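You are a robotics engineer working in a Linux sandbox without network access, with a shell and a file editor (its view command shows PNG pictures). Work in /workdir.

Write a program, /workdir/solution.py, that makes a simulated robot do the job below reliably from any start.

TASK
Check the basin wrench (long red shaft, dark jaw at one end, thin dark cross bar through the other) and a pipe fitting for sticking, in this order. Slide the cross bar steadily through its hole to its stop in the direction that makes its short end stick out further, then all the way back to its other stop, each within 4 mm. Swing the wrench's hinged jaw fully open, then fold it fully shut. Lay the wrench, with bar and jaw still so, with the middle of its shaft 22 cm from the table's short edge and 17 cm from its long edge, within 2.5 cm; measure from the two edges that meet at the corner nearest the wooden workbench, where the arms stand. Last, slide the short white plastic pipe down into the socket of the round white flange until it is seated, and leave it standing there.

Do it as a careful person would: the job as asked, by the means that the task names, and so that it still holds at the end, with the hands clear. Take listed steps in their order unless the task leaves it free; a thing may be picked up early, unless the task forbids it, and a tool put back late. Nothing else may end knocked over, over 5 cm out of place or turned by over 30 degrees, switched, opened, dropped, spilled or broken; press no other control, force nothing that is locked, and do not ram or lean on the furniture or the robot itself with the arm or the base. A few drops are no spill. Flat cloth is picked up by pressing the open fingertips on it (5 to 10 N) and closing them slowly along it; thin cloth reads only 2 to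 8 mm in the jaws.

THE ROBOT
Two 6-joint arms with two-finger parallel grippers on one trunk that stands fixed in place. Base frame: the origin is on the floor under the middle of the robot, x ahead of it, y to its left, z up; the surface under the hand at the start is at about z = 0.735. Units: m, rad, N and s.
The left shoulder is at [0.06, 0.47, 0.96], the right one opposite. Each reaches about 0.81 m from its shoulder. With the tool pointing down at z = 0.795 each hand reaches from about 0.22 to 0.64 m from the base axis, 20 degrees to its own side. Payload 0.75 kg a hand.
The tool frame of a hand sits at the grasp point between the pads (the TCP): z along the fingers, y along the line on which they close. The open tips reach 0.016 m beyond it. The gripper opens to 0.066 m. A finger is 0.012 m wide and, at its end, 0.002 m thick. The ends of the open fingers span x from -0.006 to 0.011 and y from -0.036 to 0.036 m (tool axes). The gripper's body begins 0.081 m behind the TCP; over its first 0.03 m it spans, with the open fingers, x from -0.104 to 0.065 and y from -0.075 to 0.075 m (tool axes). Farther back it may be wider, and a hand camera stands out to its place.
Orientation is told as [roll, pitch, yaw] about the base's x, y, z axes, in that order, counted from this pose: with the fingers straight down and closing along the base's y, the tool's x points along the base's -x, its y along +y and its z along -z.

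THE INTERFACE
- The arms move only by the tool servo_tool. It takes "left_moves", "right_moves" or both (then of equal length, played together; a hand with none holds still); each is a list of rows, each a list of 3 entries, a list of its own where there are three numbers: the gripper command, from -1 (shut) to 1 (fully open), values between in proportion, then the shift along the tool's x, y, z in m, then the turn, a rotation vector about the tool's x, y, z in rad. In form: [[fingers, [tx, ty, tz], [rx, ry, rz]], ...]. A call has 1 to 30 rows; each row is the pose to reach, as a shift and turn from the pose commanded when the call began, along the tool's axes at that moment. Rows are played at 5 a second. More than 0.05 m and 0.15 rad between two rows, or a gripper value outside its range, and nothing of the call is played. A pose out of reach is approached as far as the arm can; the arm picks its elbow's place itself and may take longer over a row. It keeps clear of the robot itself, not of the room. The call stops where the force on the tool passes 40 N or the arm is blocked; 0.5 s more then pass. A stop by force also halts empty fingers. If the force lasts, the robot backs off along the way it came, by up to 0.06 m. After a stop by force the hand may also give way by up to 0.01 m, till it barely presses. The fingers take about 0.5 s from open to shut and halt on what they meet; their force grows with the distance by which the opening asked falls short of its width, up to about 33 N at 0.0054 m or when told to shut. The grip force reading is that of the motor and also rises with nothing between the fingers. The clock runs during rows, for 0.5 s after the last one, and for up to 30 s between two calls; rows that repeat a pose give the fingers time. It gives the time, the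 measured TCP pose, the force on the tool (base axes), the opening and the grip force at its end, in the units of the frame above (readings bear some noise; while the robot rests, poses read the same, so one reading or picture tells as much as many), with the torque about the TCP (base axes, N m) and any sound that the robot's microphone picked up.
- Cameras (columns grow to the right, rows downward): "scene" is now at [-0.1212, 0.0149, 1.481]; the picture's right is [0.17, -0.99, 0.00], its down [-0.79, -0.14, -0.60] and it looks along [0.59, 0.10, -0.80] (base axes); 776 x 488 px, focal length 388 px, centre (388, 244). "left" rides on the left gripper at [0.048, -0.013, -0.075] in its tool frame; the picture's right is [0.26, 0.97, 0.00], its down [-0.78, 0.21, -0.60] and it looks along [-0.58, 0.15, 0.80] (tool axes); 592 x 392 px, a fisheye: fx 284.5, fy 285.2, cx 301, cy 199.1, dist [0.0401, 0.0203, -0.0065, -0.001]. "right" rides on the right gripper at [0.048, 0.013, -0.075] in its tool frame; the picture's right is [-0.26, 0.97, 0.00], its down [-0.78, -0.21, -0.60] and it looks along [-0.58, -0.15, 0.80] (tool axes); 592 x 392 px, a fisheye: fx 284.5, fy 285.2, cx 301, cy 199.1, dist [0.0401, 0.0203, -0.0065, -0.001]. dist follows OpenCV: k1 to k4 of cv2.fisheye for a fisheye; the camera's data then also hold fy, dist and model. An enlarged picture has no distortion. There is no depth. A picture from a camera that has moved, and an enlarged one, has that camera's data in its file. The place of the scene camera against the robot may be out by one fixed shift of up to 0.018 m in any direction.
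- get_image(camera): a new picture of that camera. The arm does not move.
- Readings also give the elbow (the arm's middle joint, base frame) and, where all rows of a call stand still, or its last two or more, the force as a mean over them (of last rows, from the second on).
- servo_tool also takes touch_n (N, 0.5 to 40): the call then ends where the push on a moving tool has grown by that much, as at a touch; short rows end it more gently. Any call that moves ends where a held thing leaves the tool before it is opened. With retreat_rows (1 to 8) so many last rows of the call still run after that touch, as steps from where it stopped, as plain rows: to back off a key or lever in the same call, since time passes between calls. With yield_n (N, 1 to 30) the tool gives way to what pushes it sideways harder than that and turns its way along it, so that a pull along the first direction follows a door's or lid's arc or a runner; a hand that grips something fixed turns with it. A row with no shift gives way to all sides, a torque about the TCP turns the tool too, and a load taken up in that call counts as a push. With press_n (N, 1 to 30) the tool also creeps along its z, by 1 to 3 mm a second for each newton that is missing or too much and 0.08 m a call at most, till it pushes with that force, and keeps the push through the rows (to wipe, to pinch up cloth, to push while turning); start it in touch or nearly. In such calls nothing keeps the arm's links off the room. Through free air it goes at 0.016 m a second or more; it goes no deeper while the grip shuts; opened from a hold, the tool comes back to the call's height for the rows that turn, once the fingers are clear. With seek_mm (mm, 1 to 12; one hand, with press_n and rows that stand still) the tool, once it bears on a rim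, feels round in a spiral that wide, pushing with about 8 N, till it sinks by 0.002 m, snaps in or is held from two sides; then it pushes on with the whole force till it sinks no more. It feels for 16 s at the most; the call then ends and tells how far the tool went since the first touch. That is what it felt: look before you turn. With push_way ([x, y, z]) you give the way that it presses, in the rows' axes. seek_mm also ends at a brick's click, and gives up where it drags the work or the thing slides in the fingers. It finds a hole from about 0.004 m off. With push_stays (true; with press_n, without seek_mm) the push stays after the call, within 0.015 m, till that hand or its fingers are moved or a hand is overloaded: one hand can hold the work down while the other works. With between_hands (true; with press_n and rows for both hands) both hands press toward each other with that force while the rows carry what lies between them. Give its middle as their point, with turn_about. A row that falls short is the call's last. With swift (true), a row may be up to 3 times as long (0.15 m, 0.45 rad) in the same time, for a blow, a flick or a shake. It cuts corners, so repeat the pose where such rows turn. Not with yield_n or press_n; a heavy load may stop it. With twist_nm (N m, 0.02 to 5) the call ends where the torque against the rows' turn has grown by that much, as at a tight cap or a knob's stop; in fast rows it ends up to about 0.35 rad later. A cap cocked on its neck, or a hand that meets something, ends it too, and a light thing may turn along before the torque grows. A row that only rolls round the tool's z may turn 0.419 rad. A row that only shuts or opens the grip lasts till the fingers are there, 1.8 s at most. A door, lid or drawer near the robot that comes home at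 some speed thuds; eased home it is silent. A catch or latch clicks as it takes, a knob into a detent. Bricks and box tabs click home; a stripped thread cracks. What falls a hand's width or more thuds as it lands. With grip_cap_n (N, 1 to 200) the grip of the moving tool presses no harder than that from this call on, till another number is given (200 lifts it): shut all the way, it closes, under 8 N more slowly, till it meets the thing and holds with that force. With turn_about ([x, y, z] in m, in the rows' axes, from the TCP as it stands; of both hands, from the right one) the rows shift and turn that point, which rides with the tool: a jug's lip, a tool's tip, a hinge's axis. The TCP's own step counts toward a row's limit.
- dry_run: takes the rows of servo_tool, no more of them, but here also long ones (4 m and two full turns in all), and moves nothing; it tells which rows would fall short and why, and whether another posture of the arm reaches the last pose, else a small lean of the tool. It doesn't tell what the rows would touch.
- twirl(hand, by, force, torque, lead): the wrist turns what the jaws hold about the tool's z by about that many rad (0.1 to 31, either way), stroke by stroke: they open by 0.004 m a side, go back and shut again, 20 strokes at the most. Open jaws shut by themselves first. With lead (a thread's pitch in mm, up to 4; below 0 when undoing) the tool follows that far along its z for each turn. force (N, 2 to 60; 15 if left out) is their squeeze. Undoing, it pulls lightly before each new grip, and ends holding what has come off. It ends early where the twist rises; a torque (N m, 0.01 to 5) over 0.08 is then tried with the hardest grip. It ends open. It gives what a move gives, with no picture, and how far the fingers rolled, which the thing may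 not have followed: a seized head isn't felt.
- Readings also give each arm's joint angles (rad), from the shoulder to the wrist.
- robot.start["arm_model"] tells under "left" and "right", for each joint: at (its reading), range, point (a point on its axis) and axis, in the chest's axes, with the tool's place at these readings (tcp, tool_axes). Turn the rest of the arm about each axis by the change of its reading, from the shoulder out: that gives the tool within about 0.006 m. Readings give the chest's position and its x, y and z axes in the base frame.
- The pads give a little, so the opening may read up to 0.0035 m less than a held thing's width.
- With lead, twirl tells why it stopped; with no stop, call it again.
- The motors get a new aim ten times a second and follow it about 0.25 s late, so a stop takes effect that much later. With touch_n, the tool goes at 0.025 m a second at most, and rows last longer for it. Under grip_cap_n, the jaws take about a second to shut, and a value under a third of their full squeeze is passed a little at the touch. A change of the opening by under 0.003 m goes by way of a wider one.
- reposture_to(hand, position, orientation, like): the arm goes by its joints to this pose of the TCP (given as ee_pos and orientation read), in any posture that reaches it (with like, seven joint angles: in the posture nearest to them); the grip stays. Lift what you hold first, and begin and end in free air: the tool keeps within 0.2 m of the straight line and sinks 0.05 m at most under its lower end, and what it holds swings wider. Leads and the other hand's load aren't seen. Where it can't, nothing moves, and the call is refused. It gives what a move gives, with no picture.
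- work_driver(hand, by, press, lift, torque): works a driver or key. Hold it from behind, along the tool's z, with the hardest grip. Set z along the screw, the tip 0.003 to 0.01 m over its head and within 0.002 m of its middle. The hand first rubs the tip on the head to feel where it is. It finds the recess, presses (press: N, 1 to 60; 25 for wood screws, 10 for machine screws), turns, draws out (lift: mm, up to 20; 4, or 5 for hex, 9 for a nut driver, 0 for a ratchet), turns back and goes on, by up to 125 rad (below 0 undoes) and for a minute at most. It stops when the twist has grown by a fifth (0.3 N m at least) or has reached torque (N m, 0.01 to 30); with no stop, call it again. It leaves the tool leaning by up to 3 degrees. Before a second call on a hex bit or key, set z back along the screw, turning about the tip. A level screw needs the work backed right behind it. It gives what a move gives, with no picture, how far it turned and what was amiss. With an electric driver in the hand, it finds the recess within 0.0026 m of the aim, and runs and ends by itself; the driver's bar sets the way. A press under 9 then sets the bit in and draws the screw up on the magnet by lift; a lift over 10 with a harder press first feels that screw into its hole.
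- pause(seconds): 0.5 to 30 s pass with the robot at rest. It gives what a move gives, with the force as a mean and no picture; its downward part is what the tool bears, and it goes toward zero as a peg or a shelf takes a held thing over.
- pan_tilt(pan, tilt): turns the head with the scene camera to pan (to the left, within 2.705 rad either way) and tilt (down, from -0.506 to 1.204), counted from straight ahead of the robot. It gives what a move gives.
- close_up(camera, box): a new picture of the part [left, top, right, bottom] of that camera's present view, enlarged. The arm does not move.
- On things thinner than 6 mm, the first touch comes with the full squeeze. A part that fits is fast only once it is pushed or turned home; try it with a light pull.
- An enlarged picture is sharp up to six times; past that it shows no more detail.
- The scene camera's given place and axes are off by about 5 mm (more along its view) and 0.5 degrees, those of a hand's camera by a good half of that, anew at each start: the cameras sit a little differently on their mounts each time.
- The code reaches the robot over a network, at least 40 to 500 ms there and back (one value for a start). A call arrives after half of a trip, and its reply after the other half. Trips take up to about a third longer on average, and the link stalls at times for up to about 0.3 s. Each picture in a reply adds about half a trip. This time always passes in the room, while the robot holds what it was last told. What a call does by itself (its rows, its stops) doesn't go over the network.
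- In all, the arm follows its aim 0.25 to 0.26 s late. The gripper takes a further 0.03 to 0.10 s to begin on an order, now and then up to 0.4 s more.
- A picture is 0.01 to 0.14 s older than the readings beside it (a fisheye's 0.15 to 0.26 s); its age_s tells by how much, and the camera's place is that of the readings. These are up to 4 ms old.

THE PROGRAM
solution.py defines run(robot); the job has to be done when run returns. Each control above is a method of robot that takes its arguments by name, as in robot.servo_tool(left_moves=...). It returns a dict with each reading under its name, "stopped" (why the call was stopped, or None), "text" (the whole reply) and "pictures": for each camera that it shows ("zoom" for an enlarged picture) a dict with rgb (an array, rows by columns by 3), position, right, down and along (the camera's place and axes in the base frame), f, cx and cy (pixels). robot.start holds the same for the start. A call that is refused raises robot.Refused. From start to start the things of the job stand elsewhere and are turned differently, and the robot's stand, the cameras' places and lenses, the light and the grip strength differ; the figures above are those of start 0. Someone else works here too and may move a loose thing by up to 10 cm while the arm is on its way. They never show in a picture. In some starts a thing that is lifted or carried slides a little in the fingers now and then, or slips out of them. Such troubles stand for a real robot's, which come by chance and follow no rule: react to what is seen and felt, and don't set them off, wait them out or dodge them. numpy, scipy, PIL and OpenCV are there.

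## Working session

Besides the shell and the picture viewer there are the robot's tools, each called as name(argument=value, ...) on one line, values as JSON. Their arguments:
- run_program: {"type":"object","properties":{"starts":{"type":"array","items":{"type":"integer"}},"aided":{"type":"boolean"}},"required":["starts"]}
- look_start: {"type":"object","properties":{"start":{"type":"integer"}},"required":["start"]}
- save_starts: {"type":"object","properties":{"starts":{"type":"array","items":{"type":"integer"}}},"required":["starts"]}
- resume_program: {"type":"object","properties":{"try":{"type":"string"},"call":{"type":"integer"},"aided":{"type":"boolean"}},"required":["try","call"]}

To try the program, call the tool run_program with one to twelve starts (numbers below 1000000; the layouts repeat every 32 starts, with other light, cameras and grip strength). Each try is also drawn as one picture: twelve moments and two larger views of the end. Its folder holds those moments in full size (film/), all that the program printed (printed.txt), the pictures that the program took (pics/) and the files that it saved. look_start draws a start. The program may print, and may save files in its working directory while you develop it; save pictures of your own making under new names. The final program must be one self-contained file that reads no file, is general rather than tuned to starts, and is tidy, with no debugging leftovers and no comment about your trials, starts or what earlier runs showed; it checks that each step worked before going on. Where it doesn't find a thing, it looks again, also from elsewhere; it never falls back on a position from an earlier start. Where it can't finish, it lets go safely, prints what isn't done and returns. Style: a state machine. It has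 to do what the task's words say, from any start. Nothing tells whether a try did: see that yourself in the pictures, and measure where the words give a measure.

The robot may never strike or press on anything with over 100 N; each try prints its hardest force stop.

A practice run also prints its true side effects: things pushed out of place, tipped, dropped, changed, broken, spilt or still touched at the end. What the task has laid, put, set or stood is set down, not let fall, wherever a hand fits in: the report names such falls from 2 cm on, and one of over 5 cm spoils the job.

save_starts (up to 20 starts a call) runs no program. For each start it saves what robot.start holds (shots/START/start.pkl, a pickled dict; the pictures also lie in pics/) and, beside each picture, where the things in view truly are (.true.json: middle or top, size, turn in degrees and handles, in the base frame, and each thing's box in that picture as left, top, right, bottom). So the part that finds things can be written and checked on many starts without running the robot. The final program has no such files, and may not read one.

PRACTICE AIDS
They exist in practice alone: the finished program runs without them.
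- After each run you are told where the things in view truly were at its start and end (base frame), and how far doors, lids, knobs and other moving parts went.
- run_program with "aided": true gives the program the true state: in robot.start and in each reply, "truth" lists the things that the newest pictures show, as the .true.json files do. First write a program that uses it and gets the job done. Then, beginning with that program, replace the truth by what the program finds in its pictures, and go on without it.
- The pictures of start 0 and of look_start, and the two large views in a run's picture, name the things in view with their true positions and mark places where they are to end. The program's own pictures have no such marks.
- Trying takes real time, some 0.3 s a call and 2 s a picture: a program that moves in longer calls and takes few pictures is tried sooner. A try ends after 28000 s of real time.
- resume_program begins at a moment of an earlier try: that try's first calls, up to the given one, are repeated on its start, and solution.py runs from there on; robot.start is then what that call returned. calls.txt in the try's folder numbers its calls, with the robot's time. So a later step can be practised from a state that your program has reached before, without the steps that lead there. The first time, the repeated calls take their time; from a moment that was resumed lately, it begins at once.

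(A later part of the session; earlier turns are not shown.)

View /workdir/scratch/a.png

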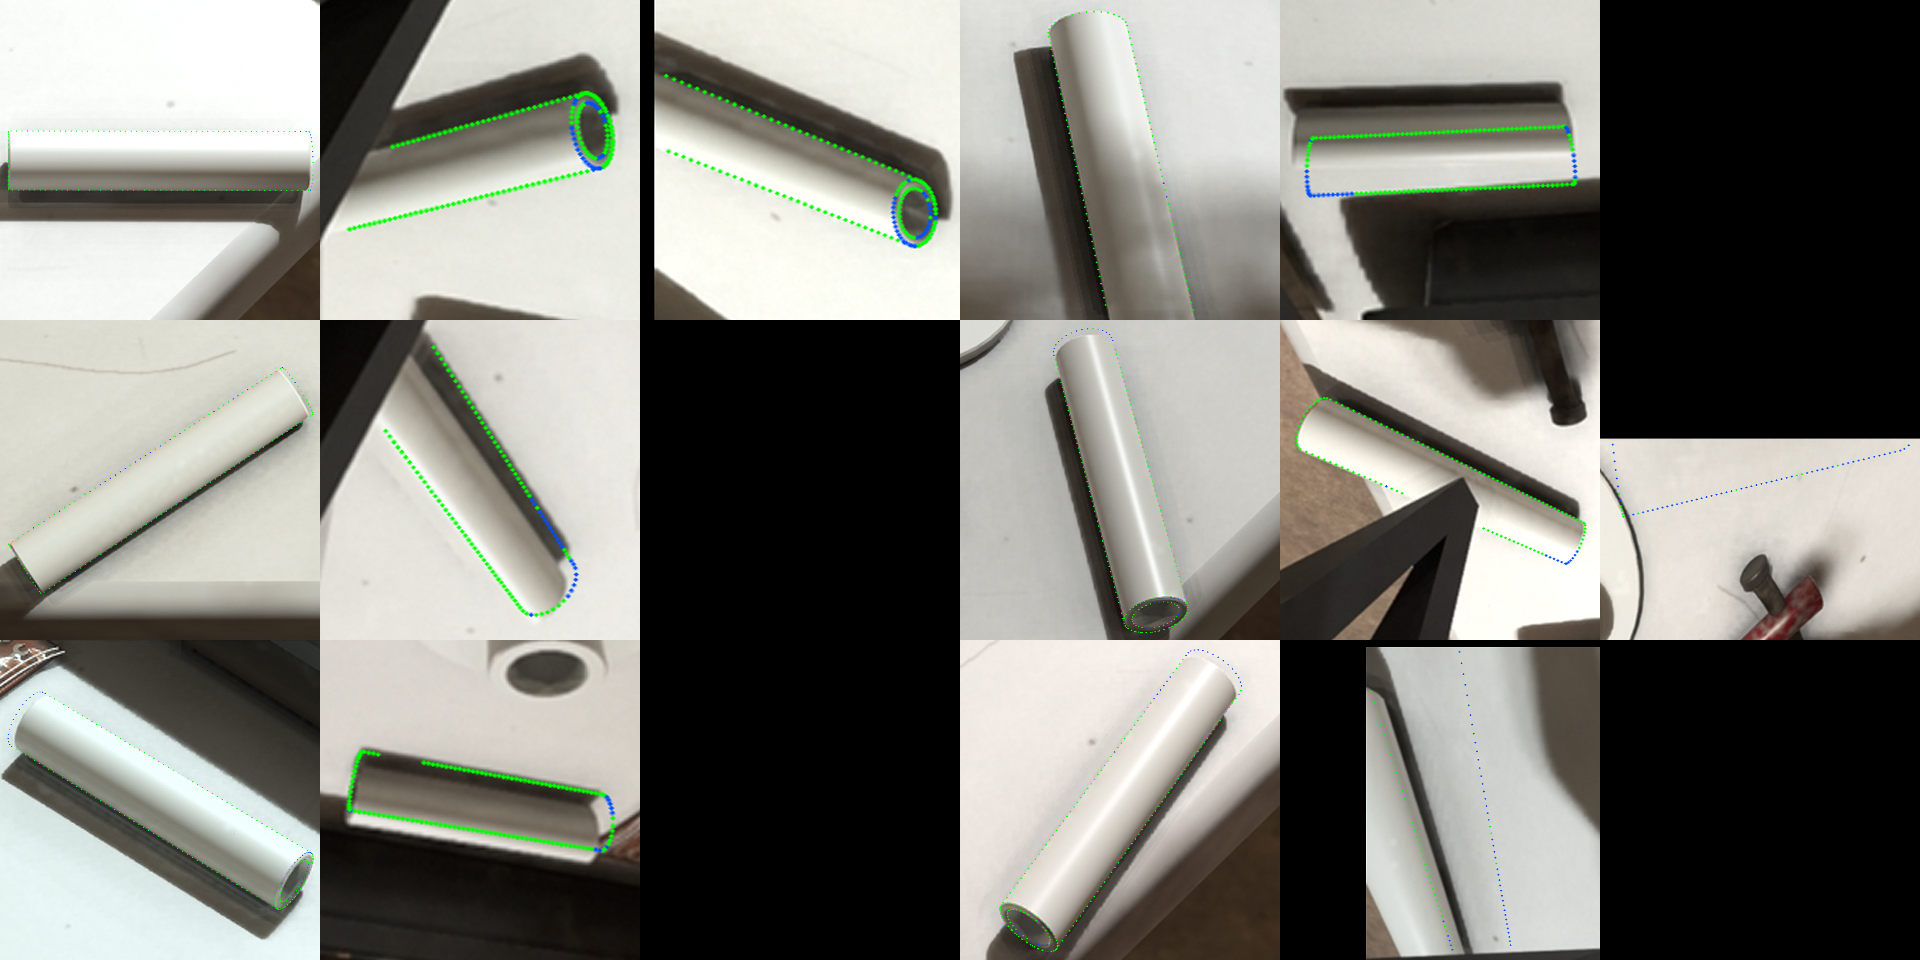

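```bash
cd /workdir && ls && wc -l src/*.py && cat src/a_geo.py src/b_fit.py
```

```text
__pycache__
pics
runs
scratch
shots
solution.py
src
start0
tools
  171 src/a_geo.py
  135 src/b_fit.py
  292 src/c_arm.py
  211 src/d_things.py
   20 src/z_dev.py
  829 total
import copy
import time

import cv2
import numpy as np
from scipy.optimize import least_squares
from scipy.spatial.transform import Rotation

X, Y, Z = np.eye(3)
DOWN = np.diag([-1.0, 1.0, -1.0])
TABLE = 0.735


class Trouble(Exception):
    """A step did not go as it should."""


# ---------------------------------------------------------------- geometry

def norm(v):
    return np.linalg.norm(v, axis=-1)


def unit(v):
    v = np.asarray(v, float)
    return v / (norm(v)[..., None] + 1e-12)


def turn(rotvec):
    return cv2.Rodrigues(np.array(rotvec, float))[0]


def rotvec(R):
    return Rotation.from_matrix(R).as_rotvec()


def nearest_rotation(M):
    u, _, vt = np.linalg.svd(M)
    return u @ vt


def frame(R=np.eye(3), p=(0, 0, 0)):
    T = np.eye(4)
    T[:3, :3], T[:3, 3] = R, p
    return T


def flat_frame(x, y, z, yaw):
    return frame(turn(Z * yaw), (x, y, z))


def yaw_of(T):
    return np.arctan2(T[1, 0], T[0, 0])


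def wrap(angle):
    return (angle + np.pi) % (2 * np.pi) - np.pi


def apply(T, points):
    return np.asarray(points, float) @ T[:3, :3].T + T[:3, 3]


def inv(T):
    return frame(T[:3, :3].T, -T[:3, :3].T @ T[:3, 3])


def shifted(T, d):
    return frame(T[:3, :3], T[:3, 3] + d)


def nudged(T, x):
    """T shifted by x[:3] and turned about its own origin by x[3:], both in the outer axes."""
    return frame(turn(x[3:6]) @ T[:3, :3], T[:3, 3] + x[:3])


def swung(T, point, rotation):
    """T turned about a point."""
    R = turn(rotation)
    return frame(R, point - R @ point) @ T


def gap(A, B):
    """The shift and turn that nudge A to B."""
    return np.r_[B[:3, 3] - A[:3, 3], rotvec(B[:3, :3] @ A[:3, :3].T)]


def between(A, B, step=0.01, angle=0.05):
    """Poses on the straight way from A to B, without A."""
    g = gap(A, B)
    n = int(max(1, np.ceil(norm(g[:3]) / step), np.ceil(norm(g[3:]) / angle)))
    return [nudged(A, g * i / n) for i in range(1, n + 1)]


def ring(centre, axis, radius, n=32):
    a = unit(axis)
    u = unit(np.cross(a, Z if abs(a[2]) < 0.9 else X))
    t = np.linspace(0, 2 * np.pi, n, endpoint=False)[:, None]
    return np.asarray(centre, float) + radius * (np.cos(t) * u + np.sin(t) * np.cross(a, u))


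def rod(a, b, radius, n=32):
    d = np.subtract(b, a)
    return np.vstack([ring(a, d, radius, n), ring(b, d, radius, n)])


def prism(outline, z0, z1):
    return np.array([(x, y, z) for x, y in outline for z in (z0, z1)], float)


def whiteness(rgb):
    """The colour of the lit table: that of a picture's bright parts."""
    colours = rgb[::4, ::4].reshape(-1, 3)
    return np.median(colours[colours.min(1) >= np.percentile(colours.min(1), 92)], 0)


class View:
    """An enlarged (undistorted) picture with its camera."""

    def __init__(self, data):
        self.rgb = data['rgb']
        self.white = whiteness(self.rgb)
        self.f = float(data['f'])
        self.centre = np.array([data['cx'], data['cy']], float)
        axes = np.array([data['right'], data['down'], data['along']], float).T
        self.told = frame(nearest_rotation(axes), data['position'])
        self.pose = self.told
        self.joints = None
        self.blind = None
        self.features = None

    @property
    def eye(self):
        return self.pose[:3, 3]

    def local(self, points):
        return (np.asarray(points, float) - self.eye) @ self.pose[:3, :3]

    def project(self, points):
        q = self.local(points)
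        return q[..., :2] / np.maximum(q[..., 2:], 0.01) * self.f + self.centre

    def local_ray(self, uv):
        m = (np.asarray(uv, float) - self.centre) / self.f
        return unit(np.concatenate([m, np.ones(m.shape[:-1] + (1,))], -1))

    def hit(self, uv, z):
        d = self.local_ray(uv) @ self.pose[:3, :3].T
        return self.eye + d * ((z - self.eye[2]) / d[..., 2])[..., None]

    def shows(self, points):
        uv, size = self.project(points), np.array(self.rgb.shape[1::-1])
        ok = (self.local(points)[..., 2] > 0.03) & ((uv > 3) & (uv < size - 4)).all(-1)
        if self.blind is not None:
            i = np.clip(np.round(uv), 0, size - 1).astype(int)
            ok &= ~self.blind[i[..., 1], i[..., 0]]
        return ok

    def pixels(self):
        return np.dstack(np.meshgrid(*map(np.arange, self.rgb.shape[1::-1])))

    def from_above(self, middle, n, cell, z):
        """The picture laid on the plane z, n cells each way from the middle (rows run along y), and which cells it shows."""
        s = np.arange(-n, n + 1) * cell
        x, y = np.meshgrid(middle[0] + s, middle[1] + s)
        points = np.dstack([x, y, np.full(x.shape, z)])
        uv = np.clip(self.project(points), -9999, 9999).astype(np.float32)
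        smooth = cv2.GaussianBlur(self.rgb, (0, 0), max(0.3, 0.3 * cell * self.f / norm(points[n, n] - self.eye)))
        return cv2.remap(smooth, uv[..., 0], uv[..., 1], cv2.INTER_LINEAR, borderMode=cv2.BORDER_REPLICATE), self.shows(points)


# ---------------------------------------------------------------- fitting models to pictures

RED, DARK, PALE, BRIGHT = range(4)


def edge_features(rgb):
    """Redness, darkness, faint and plain brightness, each in units of a clear edge's slope."""
    L = np.log(cv2.GaussianBlur(rgb.astype(np.float32), (0, 0), 1.0) + 6)
    light = L.mean(2)
    return np.dstack([(L[..., 0] - L[..., 1]) / 0.06, -light / 0.025, light / 0.006, light / 0.05])


def depth_in(hull, points):
    """How far 2D points lie inside a convex polygon (negative outside)."""
    e = unit(np.roll(hull, -1, 0) - hull)
    d = points[:, None] - hull
    return (e[:, 0] * d[..., 1] - e[:, 1] * d[..., 0]).min(1)


def along_polygon(corners, step):
    sides = np.roll(corners, -1, 0) - corners
    ends = np.r_[0, np.cumsum(norm(sides))]
    s = np.arange(step / 2, ends[-1], step)
    i = np.searchsorted(ends, s, 'right') - 1
    tangents = unit(sides[i])
    return corners[i] + tangents * (s - ends[i])[:, None], tangents


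def outline(view, bodies, poses):
    """Edge points as rows of body, point, tangent (in the body's frame) and kind.

    A body is a list of convex parts: corners, kind, spacing of edge points and, for a mere rim, the way it faces.
    Solid parts hide each other; a rim is hidden by later bodies alone."""
    hulls = []
    for b, (parts, T) in enumerate(zip(bodies, poses)):
        for corners, kind, step, *facing in parts:
            world = apply(T, corners)
            if facing and unit(view.eye - world[0]) @ T[:3, :3] @ facing[0] < 0.15:
                continue
            uv = view.project(world)
            i = cv2.convexHull(uv.astype(np.float32), returnPoints=False).ravel()
            if len(i) > 2:
                hulls.append((b, corners[i], uv[i], kind, step, not facing))
    rows = [np.zeros((0, 8))]
    for n, (b, corners, _, kind, step, solid) in enumerate(hulls):
        points, tangents = along_polygon(corners, step)
        uv = view.project(apply(poses[b], points))
        ok = np.ones(len(uv), bool)
        for m, other in enumerate(hulls):
            if m != n and other[5] and (solid or other[0] > b):
                ok &= depth_in(other[2], uv) < -0.05
        rows.append(np.c_[np.full(len(uv), b), points, tangents, np.full(len(uv), kind)][ok])
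    return np.vstack(rows)


def placed(samples, poses, ahead=0.0):
    world = np.empty((len(samples), 3))
    for b, T in enumerate(poses):
        mine = samples[:, 0] == b
        world[mine] = apply(T, samples[mine, 1:4] + ahead * samples[mine, 4:7])
    return world


def find_edges(view, samples, poses, reach):
    """For each edge point: pixel, normal, pixels per metre, and the offsets and strengths of nearby edges."""
    world = placed(samples, poses)
    uv = view.project(world)
    tangent = view.project(placed(samples, poses, 0.001)) - uv
    normal = unit(np.c_[tangent[:, 1], -tangent[:, 0]])
    scale = view.f / view.local(world)[:, 2]
    span = int(np.clip(reach * np.median(scale), 4, 90))
    steps = np.arange(-span - 5, span + 6)
    kind = samples[:, 7].astype(int)
    if view.features is None:
        view.features = edge_features(view.rgb)
    profile = 0
    for k in np.linspace(-1, 1, 7):
        mid = uv + tangent * k * np.where(kind == RED, 4.0, 0.8)[:, None]
        q = (mid[:, None] + steps[:, None] * normal[:, None]).astype(np.float32)
        strip = cv2.remap(view.features, q[..., 0], q[..., 1], cv2.INTER_LINEAR, borderMode=cv2.BORDER_REPLICATE)
        profile = profile + strip[np.arange(len(uv)), :, kind] / 7
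    slope = (profile[:, :-2] - profile[:, 2:]) / 2
    sharp = slope - cv2.filter2D(slope, -1, np.array([[0.5, 0, 0, 0, 0, 0, 0, 0, 0.5]]), borderType=cv2.BORDER_REPLICATE)
    slope = np.where((kind == PALE)[:, None], np.clip(sharp * np.sign(slope), 0, 2 * np.abs(slope)), slope)[:, 3:-3]
    a, b, c = slope[:, :-2], slope[:, 1:-1], slope[:, 2:]
    peak = (b > a) & (b >= c) & (b > 0.3)
    strength = np.where(peak, b * b / (1 + b * b), 0)
    offset = steps[5:-5] + np.where(peak, 0.5 * (a - c) / np.minimum(a - 2 * b + c, -1e-6), 0)
    best = np.argsort(-strength, 1)[:, :6]
    return uv, normal, scale, np.take_along_axis(offset, best, 1), np.take_along_axis(strength, best, 1)


class Fit:
    """Moves a model till its outline lies on the pictures' edges.

    poses_of(x) gives the bodies' poses; spread tells how far each part of x may be from the guess."""

    def __init__(self, views, bodies, poses_of, guess, spread, reaches=(0.008, 0.004, 0.002)):
        guess, spread = np.array(guess, float), np.array(spread, float)
        free = np.flatnonzero(spread > 0)
        prior = np.diag(spread[free] ** -2.0)
        self.x, self.doubt = guess.copy(), spread.copy()
        self.samples, self.hit = np.zeros((0, 8)), np.zeros(0)
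        for reach in reaches:
            poses = poses_of(self.x)
            moved = [poses_of(self.x + 1e-5 * (np.arange(len(guess)) == j)) for j in free]
            rows = []
            for v, view in enumerate(views):
                samples = outline(view, bodies, poses)
                samples = samples[view.shows(placed(samples, poses))]
                if len(samples):
                    uv, normal, scale, offset, strength = find_edges(view, samples, poses, reach)
                    J = np.stack([((view.project(placed(samples, m)) - uv) * normal).sum(1) / 1e-5 for m in moved], 1)
                    rows.append((J, offset, strength, scale, samples, np.c_[np.full(len(uv), v), uv, normal]))
            if not rows:
                return
            J, offset, strength, scale, self.samples, self.marks = (np.concatenate(c) for c in zip(*rows))
            dx = np.zeros(len(free))
            for s in np.geomspace(reach / 2, max(reach / 10, 0.0002), 14):
                sigma = np.maximum(s * scale, 0.8)
                w = strength * np.exp(-0.5 * ((offset - (J @ dx)[:, None]) / sigma[:, None]) ** 2)
                w *= (0.3 / sigma ** 2 / (w.sum(1) + 0.15))[:, None]
                A = prior + J.T @ (J * w.sum(1)[:, None])
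                dx = np.linalg.solve(A, J.T @ (w * offset).sum(1) + prior @ (guess - self.x)[free])
            self.x[free] += dx
            self.doubt[free] = np.sqrt(np.diag(np.linalg.inv(A)))
            near = np.abs(offset - (J @ dx)[:, None]) < np.maximum(0.0007 * scale, 1.5)[:, None]
            self.hit = (strength * near).max(1)

    def support(self, body=None, least=12):
        """The share of a body's outline that lies on edges; 0 if too little of it is in view."""
        hit = self.hit if body is None else self.hit[self.samples[:, 0] == body]
        return hit.sum() / max(len(hit), least) if len(hit) >= least / 2 else 0.0
```

```bash
cd /workdir && cat src/c_arm.py src/z_dev.py
```

```text
# ---------------------------------------------------------------- the arms

JOINTS = [0, 1, 3, 4, 5, 6]
OPEN = 0.066
TIP = 0.016
FINGERTIPS = np.array([[0.004, -OPEN / 2, TIP], [0.004, OPEN / 2, TIP]])
WEDGE = np.array([(0.0086, 0, TIP), (-0.0012, 0, TIP), (0.0086, 0.0014, TIP), (0.0133, 0.002, -0.008),
                  (0.0133, 0.0124, -0.008), (-0.0093, 0.002, -0.008), (-0.0093, 0.0124, -0.008)])
FINGERS = [[((WEDGE + Y * OPEN / 2) * [1, side, 1], DARK, 0.0005) for side in (-1, 1)]]
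HAND_BODY = np.array([(x, y, z) for x in (-0.104, -0.02, 0.065) for y in (-0.075, 0, 0.075) for z in (-0.081, -0.125)]
                     + [(x, y, -0.23) for x in (-0.05, 0.05) for y in (-0.05, 0.05)])
STAND_FRONT, STAND_TOP = 0.15, 0.835


class Chain:
    """The kinematics of one arm."""

    def __init__(self, model, chest):
        self.at = np.array(model['at'])[JOINTS]
        self.range = np.array(model['range'])[JOINTS]
        self.points = apply(chest, np.array(model['point'])[JOINTS])
        self.axes = unit(np.array(model['axis'])[JOINTS]) @ chest[:3, :3].T
        self.tool = chest @ frame(nearest_rotation(np.array(model['tool_axes']).T), model['tcp'])
        T, J, points = self.forward(np.zeros(6))
        self.home = T, points, J[3:].T

    def forward(self, q):
        """The tool's pose, the Jacobian and the joints' places."""
        T = np.eye(4)
        points, axes = np.empty((2, 6, 3))
        for j, (a, p, d) in enumerate(zip(self.axes, self.points, q - self.at)):
            points[j], axes[j] = T[:3, :3] @ p + T[:3, 3], T[:3, :3] @ a
            R = turn(a * d)
            T = T @ frame(R, p - R @ p)
        T = T @ self.tool
        return T, np.vstack([np.cross(axes, T[:3, 3] - points).T, axes.T]), points

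    def pose(self, q):
        return self.forward(q)[0]

    def posture(self, T):
        """The joint angles that reach T with the elbow up and the wrist bent forward, or None."""
        home, points, axes = self.home
        shoulder, out = points[1], np.cross(axes[1], Z)
        upper, fore = points[2] - shoulder, points[4] - points[2]
        wrist = apply(T @ inv(home), points[4]) - shoulder
        a, b, c = norm(upper), norm(fore), norm(wrist)
        if not abs(a - b) < c < a + b:
            return None
        lean = np.arctan2(norm(wrist[:2]), wrist[2])
        q1 = np.arctan2(np.cross(out, wrist) @ axes[0], out @ wrist)
        q2 = lean - np.arccos((a * a + c * c - b * b) / (2 * a * c)) - np.arctan2(upper @ out, upper[2])
        q3 = lean + np.arccos((b * b + c * c - a * a) / (2 * b * c)) - np.arctan2(fore @ out, fore[2]) - q2
        basis = np.array([axes[3], axes[4], np.cross(axes[3], axes[4])])
        M = basis @ (turn(axes[0] * q1) @ turn(axes[1] * (q2 + q3))).T @ T[:3, :3] @ home[:3, :3].T @ basis.T
        q4, q5 = np.arctan2(M[1, 0], -M[2, 0]), np.arctan2(np.hypot(M[1, 0], M[2, 0]), M[0, 0])
        q6 = np.arctan2(M[0, 1], M[0, 2]) * np.sign(axes[3] @ axes[5])
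        return np.array([q1, q2, q3, q4, q5, q6])

    def margin(self, q):
        return np.minimum(q - self.range[:, 0], self.range[:, 1] - q).min()


class Arm:
    """One arm. Poses are true ones: the joints' zero errors are taken out, and their friction is aimed past."""

    def __init__(self, robot, side):
        self.robot, self.side = robot, side
        start = robot.start
        chest = frame(nearest_rotation(np.array(start['chest axes']).T), start['chest position'])
        self.chain = Chain(start['arm_model'][side], chest)
        self.zero = np.zeros(6)
        self.extra_friction, self.last_way = np.zeros((2, 6))
        self.fingers = 1.0
        self.read(start)
        self.lens = start['pictures'][side]
        self.told_mount = inv(self.chain.pose(self.q)) @ View(self.lens).told
        self.mount = self.told_mount
        self.blind = None
        self.aim = self.q + self.lags(self.q).mean(0)

    def read(self, reply):
        side = self.side
        self.reply = reply
        R = Rotation.from_euler('xyz', reply[side + '_orientation']).as_matrix() @ DOWN
        self.q = self.joints_at(frame(R, reply[side + '_ee_pos']), np.array(reply[side + '_joint angles'])[JOINTS])
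        self.width = reply[side + '_grip_width']
        self.force = np.array(reply[side + '_force'], float)

    def joints_at(self, T, near):
        A, J, _ = self.chain.forward(near)
        weight = np.array([5.0, 5, 5, 1, 1, 1])
        J = J * weight[:, None]
        return near + np.linalg.solve(J.T @ J + 0.003 * np.eye(6), J.T @ (gap(A, T) * weight))

    @property
    def pose(self):
        return self.chain.pose(self.q + self.zero)

    def lags(self, q):
        """How far the aim must lie from each joint to move it down, and to move it up its range."""
        T, _, points = self.chain.forward(q)
        reach = 0.5 * (norm((points[4] - points[1])[:2]) + norm((T[:3, 3] - points[1])[:2]))
        return np.array([[-0.003, -0.007 - 0.07 * reach, -0.013, -0.005, -0.005, -0.003],
                         [0.003, 0.0, 0.003, 0.005, 0.005, 0.003]]) + np.outer([-0.5, 0.5], self.extra_friction)

    def play(self, aims, fingers=None, **options):
        """Sends joint aims as rows. Tells whether all were played."""
        fingers = np.broadcast_to(self.fingers if fingers is None else fingers, len(aims))
        for k in range(0, len(aims), 30):
            back = inv(self.chain.pose(self.aim))
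            steps = [back @ self.chain.pose(a) for a in aims[k:k + 30]]
            rows = [[float(g), D[:3, 3].tolist(), rotvec(D[:3, :3]).tolist()] for g, D in zip(fingers[k:], steps)]
            self.read(self.robot.servo_tool(**{self.side + '_moves': rows}, **options))
            self.fingers, self.aim = rows[-1][0], aims[k + len(rows) - 1]
            if self.reply['stopped']:
                self.aim, self.last_way = self.q.copy(), np.zeros(6)
                return False
        return True

    def run_joints(self, path, free=True, fingers=None, **options):
        """Runs through true joint angles. In free air, where the arm ends tells the friction."""
        aim, aims = self.aim, []
        held, way = self.q.copy(), np.zeros(6)
        for q in np.array(path) - self.zero:
            low, high = self.lags(q)
            moves = np.abs(q - held) > 0.001
            way = np.where(moves, np.sign(q - held), way)
            held = np.where(moves, q, held)
            target = np.where(moves, q + np.where(way > 0, high, low), aim)
            g = gap(self.chain.pose(aim), self.chain.pose(target))
            n = int(max(1, np.ceil(norm(g[:3]) / 0.045), np.ceil(norm(g[3:]) / 0.135)))
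            aims += list(np.linspace(aim, target, n + 1)[1:])
            aim = target
        done = self.play(aims + [aim], fingers, **options)
        if done and free:
            error = (self.aim - self.q - np.where(way > 0, *self.lags(self.q)[::-1])) * np.abs(way)
            self.extra_friction += 0.3 * np.clip(error * way, -0.01, 0.01) * (way * self.last_way < 0)
            self.extra_friction = np.clip(self.extra_friction, -0.005, 0.02)
            self.aim = np.where(way != 0, self.q + np.where(way > 0, *self.lags(self.q)[::-1]), self.aim)
        self.last_way = np.where(way != 0, way * (done and free), self.last_way)
        return done

    def room(self, q):
        """How far the hand's body keeps from the table, the robot's stand and the arm's own foot."""
        points = apply(self.chain.pose(q), HAND_BODY)
        stand = np.maximum(points[:, 0] - STAND_FRONT, points[:, 2] - STAND_TOP)
        foot = norm((points - self.chain.points[1])[:, :2]) - 0.13
        return min(points[:, 2].min() - TABLE, stand.min(), foot.min())

    def strain(self, q):
        """Grows as a posture nears a joint's end, a straight wrist or an obstacle; infinite where it is no good."""
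        slack = np.array([(self.chain.margin(q - self.zero) - 0.03) / 0.25, (q[2] - 0.4) / 0.4,
                          (q[4] - 0.2) / 0.4, (self.room(q) - 0.015) / 0.03])
        return np.inf if slack.min() < 0 else (np.maximum(0, 1 - slack) ** 2).sum()

    def joint_path(self, poses):
        """True joint angles for poses in a row, or None if the arm cannot run through them."""
        path = [self.chain.posture(T) for T in poses]
        if any(q is None or self.chain.margin(q - self.zero) < 0.005 for q in path):
            return None
        return path if len(path) < 2 or np.abs(np.diff(path, axis=0)).max() < 2.5 else None

    def cost(self, poses):
        """How awkward it is to run through these poses; infinite if it cannot be done."""
        path = self.joint_path(poses)
        return np.inf if path is None else max(map(self.strain, path))

    def travel(self, T, load=np.zeros((0, 3))):
        """Goes to T by turning the joints evenly; the shoulder keeps hand and load (points in the tool's frame) above things."""
        def heights(q):
            return np.array([apply(self.chain.pose(q), np.vstack([FINGERTIPS, load]))[:, 2].min() - TABLE, self.room(q)])

        goal = self.joint_path([T])
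        if goal is None:
            raise Trouble('a pose is out of the %s arm\'s reach' % self.side)
        start, end = self.q + self.zero, goal[0]
        floor = np.minimum([0.06, 0.05], np.minimum(heights(start), heights(end)))
        distance = max(norm(gap(self.pose, T)[:3]) / 0.035, norm(end - start) / 0.13)
        n = int(distance * (1.5 if len(load) else 1)) + 3
        ease = (1 - np.cos(np.linspace(0, np.pi, n + 1)[1:])) / 4 + np.linspace(0, 0.5, n + 1)[1:]
        path = start + np.outer(ease, end - start)
        for q in path[:-1]:
            while (heights(q) < floor).any() and q[1] > -0.8:
                q[1] -= 0.005
        if not self.run_joints(path):
            raise Trouble('the %s arm was stopped on its way' % self.side)

    def follow(self, poses, **options):
        path = self.joint_path([self.pose] + poses)
        if path is None:
            raise Trouble('a pose is out of the %s arm\'s reach' % self.side)
        return self.run_joints(path[1:], **options)

    def go(self, T, step=0.02, within=None, **options):
        """Goes straight to T; with a tolerance, corrects till it is there."""
        done = self.follow(between(self.pose, T, step, step * 4 + 0.02), **options)
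        for _ in range(5):
            g = gap(self.pose, T)
            if not done or within is None or max(norm(g[:3]), 0.08 * norm(g[3:])) < within:
                break
            done = self.follow([T], **options)
        return done

    def grip(self, opening, rows=4, **options):
        """Sets the fingers; 0 shuts them hard."""
        return self.play([self.aim] * rows, np.clip(opening / 0.033 - 1, -1, 1), **options)

    def look(self, box=(60, 0, 540, 330)):
        view = View(self.robot.close_up(camera=self.side, box=[int(b) for b in box])['pictures']['zoom'])
        view.joints = self.joints_at(view.told @ inv(self.told_mount), self.q)
        view.blind = self.blind
        self.place(view)
        return view

    def place(self, view):
        view.pose = self.chain.pose(view.joints + self.zero) @ self.mount

    def calibrate(self, views):
        """Finds the joints' zero errors and the camera's seat from points that the views share."""
        grey = np.array([cv2.cvtColor(v.rgb, cv2.COLOR_RGB2GRAY) for v in views])
        self.blind = cv2.dilate((grey.max(0) < 75).astype(np.uint8), np.ones((11, 11))) > 0
        sift, equalise = cv2.SIFT_create(1500, contrastThreshold=0.008), cv2.createCLAHE(3, (6, 6))
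        found = [sift.detectAndCompute(equalise.apply(g), (~self.blind).astype(np.uint8)) for g in grey]
        pairs = []
        for i in range(len(views)):
            for j in range(i):
                a, b = shared_points(found[i], found[j], views[i])
                pairs += [(i, j, *u, *v) for u, v in zip(views[i].local_ray(a), views[j].local_ray(b))]
        if len(pairs) < 200:
            return False
        pairs = np.array(pairs)
        first, second = pairs[:, :2].T.astype(int)
        tips = self.seen_fingertips(views)
        spread = np.array([0.001, 0.003, 0.01, 0.1, 0.1, 0.2, 0.004, 0.004, 0.004, 0.005, 0.005, 0.005])

        def misses(x):
            mount = nudged(self.told_mount, x[6:])
            T = np.array([self.chain.pose(v.joints + x[:6]) @ mount for v in views])
            a = np.einsum('nij,nj->ni', T[first, :3, :3], pairs[:, 2:5])
            b = np.einsum('nij,nj->ni', T[second, :3, :3], pairs[:, 5:8])
            base = T[second, :3, 3] - T[first, :3, 3]
            na, nb = np.cross(base, a), np.cross(base, b)
            pixels = (na * b).sum(1) / np.hypot(norm(na), norm(nb)) * views[0].f
            pixels = np.sign(pixels) * softness * np.sqrt(np.log1p((pixels / softness) ** 2))
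            seat = [] if tips is None else (apply(mount, tips) - FINGERTIPS).ravel() / 0.0003
            return np.r_[pixels, seat, 2 * x / spread]

        x = np.zeros(12)
        for softness in (20, 4, 1):
            fit = least_squares(misses, x, x_scale=spread)
            x = fit.x
        self.zero, self.mount = x[:6], nudged(self.told_mount, x[6:])
        for view in views:
            view.blind = self.blind
            self.place(view)
        log('calibrated', self.side, len(pairs), tips is not None, np.degrees(x[:6]).round(2), (x[6:9] * 1000).round(1), np.degrees(x[9:]).round(2), np.median(np.abs(fit.fun)).round(2))
        return np.median(np.abs(fit.fun)) < 0.5

    def seen_fingertips(self, views):
        """The open fingertips in the camera's frame, from each pixel's brightest moment; None if they are unclear."""
        view = copy.copy(views[0])
        view.rgb = np.max([v.rgb for v in views], 0)
        view.pose, view.features = self.told_mount, None
        pixels = np.dstack(np.meshgrid(*map(np.arange, view.rgb.shape[1::-1])))
        view.blind = np.min([norm(pixels - uv) for uv in view.project(FINGERTIPS)], 0) > view.f / 6

        def poses(x):
            return [frame(turn(Z * x[3]), x[:3])]

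        fit = Fit([view], FINGERS, poses, np.zeros(4), [0.005, 0.005, 0.005, 0.007], (0.012, 0.006, 0.003, 0.001))
        return view.local(apply(poses(fit.x)[0], FINGERTIPS)) if fit.support() > 0.7 else None


def shared_points(first, second, view):
    """The pixels of two pictures that show the same points."""
    none = np.zeros((2, 0, 2))
    if min(len(first[0]), len(second[0])) < 15:
        return none
    good = [a for a, b in cv2.BFMatcher().knnMatch(first[1], second[1], k=2) if a.distance < 0.75 * b.distance]
    if len(good) < 15:
        return none
    a = np.array([first[0][m.queryIdx].pt for m in good])
    b = np.array([second[0][m.trainIdx].pt for m in good])
    K = np.array([[view.f, 0, view.centre[0]], [0, view.f, view.centre[1]], [0, 0, 1]])
    ok = cv2.findEssentialMat(a, b, K, cv2.RANSAC, 0.999, 0.8)[1]
    if ok is None or ok.sum() < 12:
        return none
    keep = np.flatnonzero(ok)[::max(1, int(ok.sum()) // 80)]
    return a[keep], b[keep]


import pickle
np.set_printoptions(suppress=True, linewidth=200)
def log(*a): print(*a)
def truth(reply, name):
    for t in reply.get('truth', []):
        if t['name'] == name: return t
class Spy:
    def __init__(s, robot): s.r = robot; s.start = robot.start; s.Refused = robot.Refused; s.n = 0; s.last = robot.start; s.f = open('trace.txt', 'w')
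    def __getattr__(s, name):
        def call(**kw):
            r = getattr(s.r, name)(**kw); s.n += 1; s.last = r
            side = 'left' if 'left_moves' in kw or kw.get('hand') == 'left' else 'right'
            opts = {k: (np.degrees(v).round().astype(int).tolist() if k == 'like' else v) for k, v in kw.items() if not k.endswith('_moves') and k not in ('position', 'orientation')}
            extra = [l for l in r['text'].split('\n') if not l.startswith(('t:', 'left_', 'right_', 'chest', 'head', 'left joints', 'right joints'))]
            s.f.write(f"{s.n} {name} {opts} t={r.get('t')} " + (f"{side} p={r[side+'_ee_pos']} o={r[side+'_orientation']} F={r[side+'_force']} T={r[side+'_ft_torque']} w={r[side+'_grip_width']} g={r[side+'_grasp_force']} " if 'left_ee_pos' in r else '') + ' | '.join(extra)[:400] + '\n'); s.f.flush()
            return r
        return call
def state(reply):
    w, b, j = (truth(reply, n) for n in ('basin wrench', 'wrench cross bar', 'wrench jaw'))
    return f"W {w and (w['centre'], w['yaw'], w['tilt'])} bar {b and b['now']} jaw {j and j['now']}"
```

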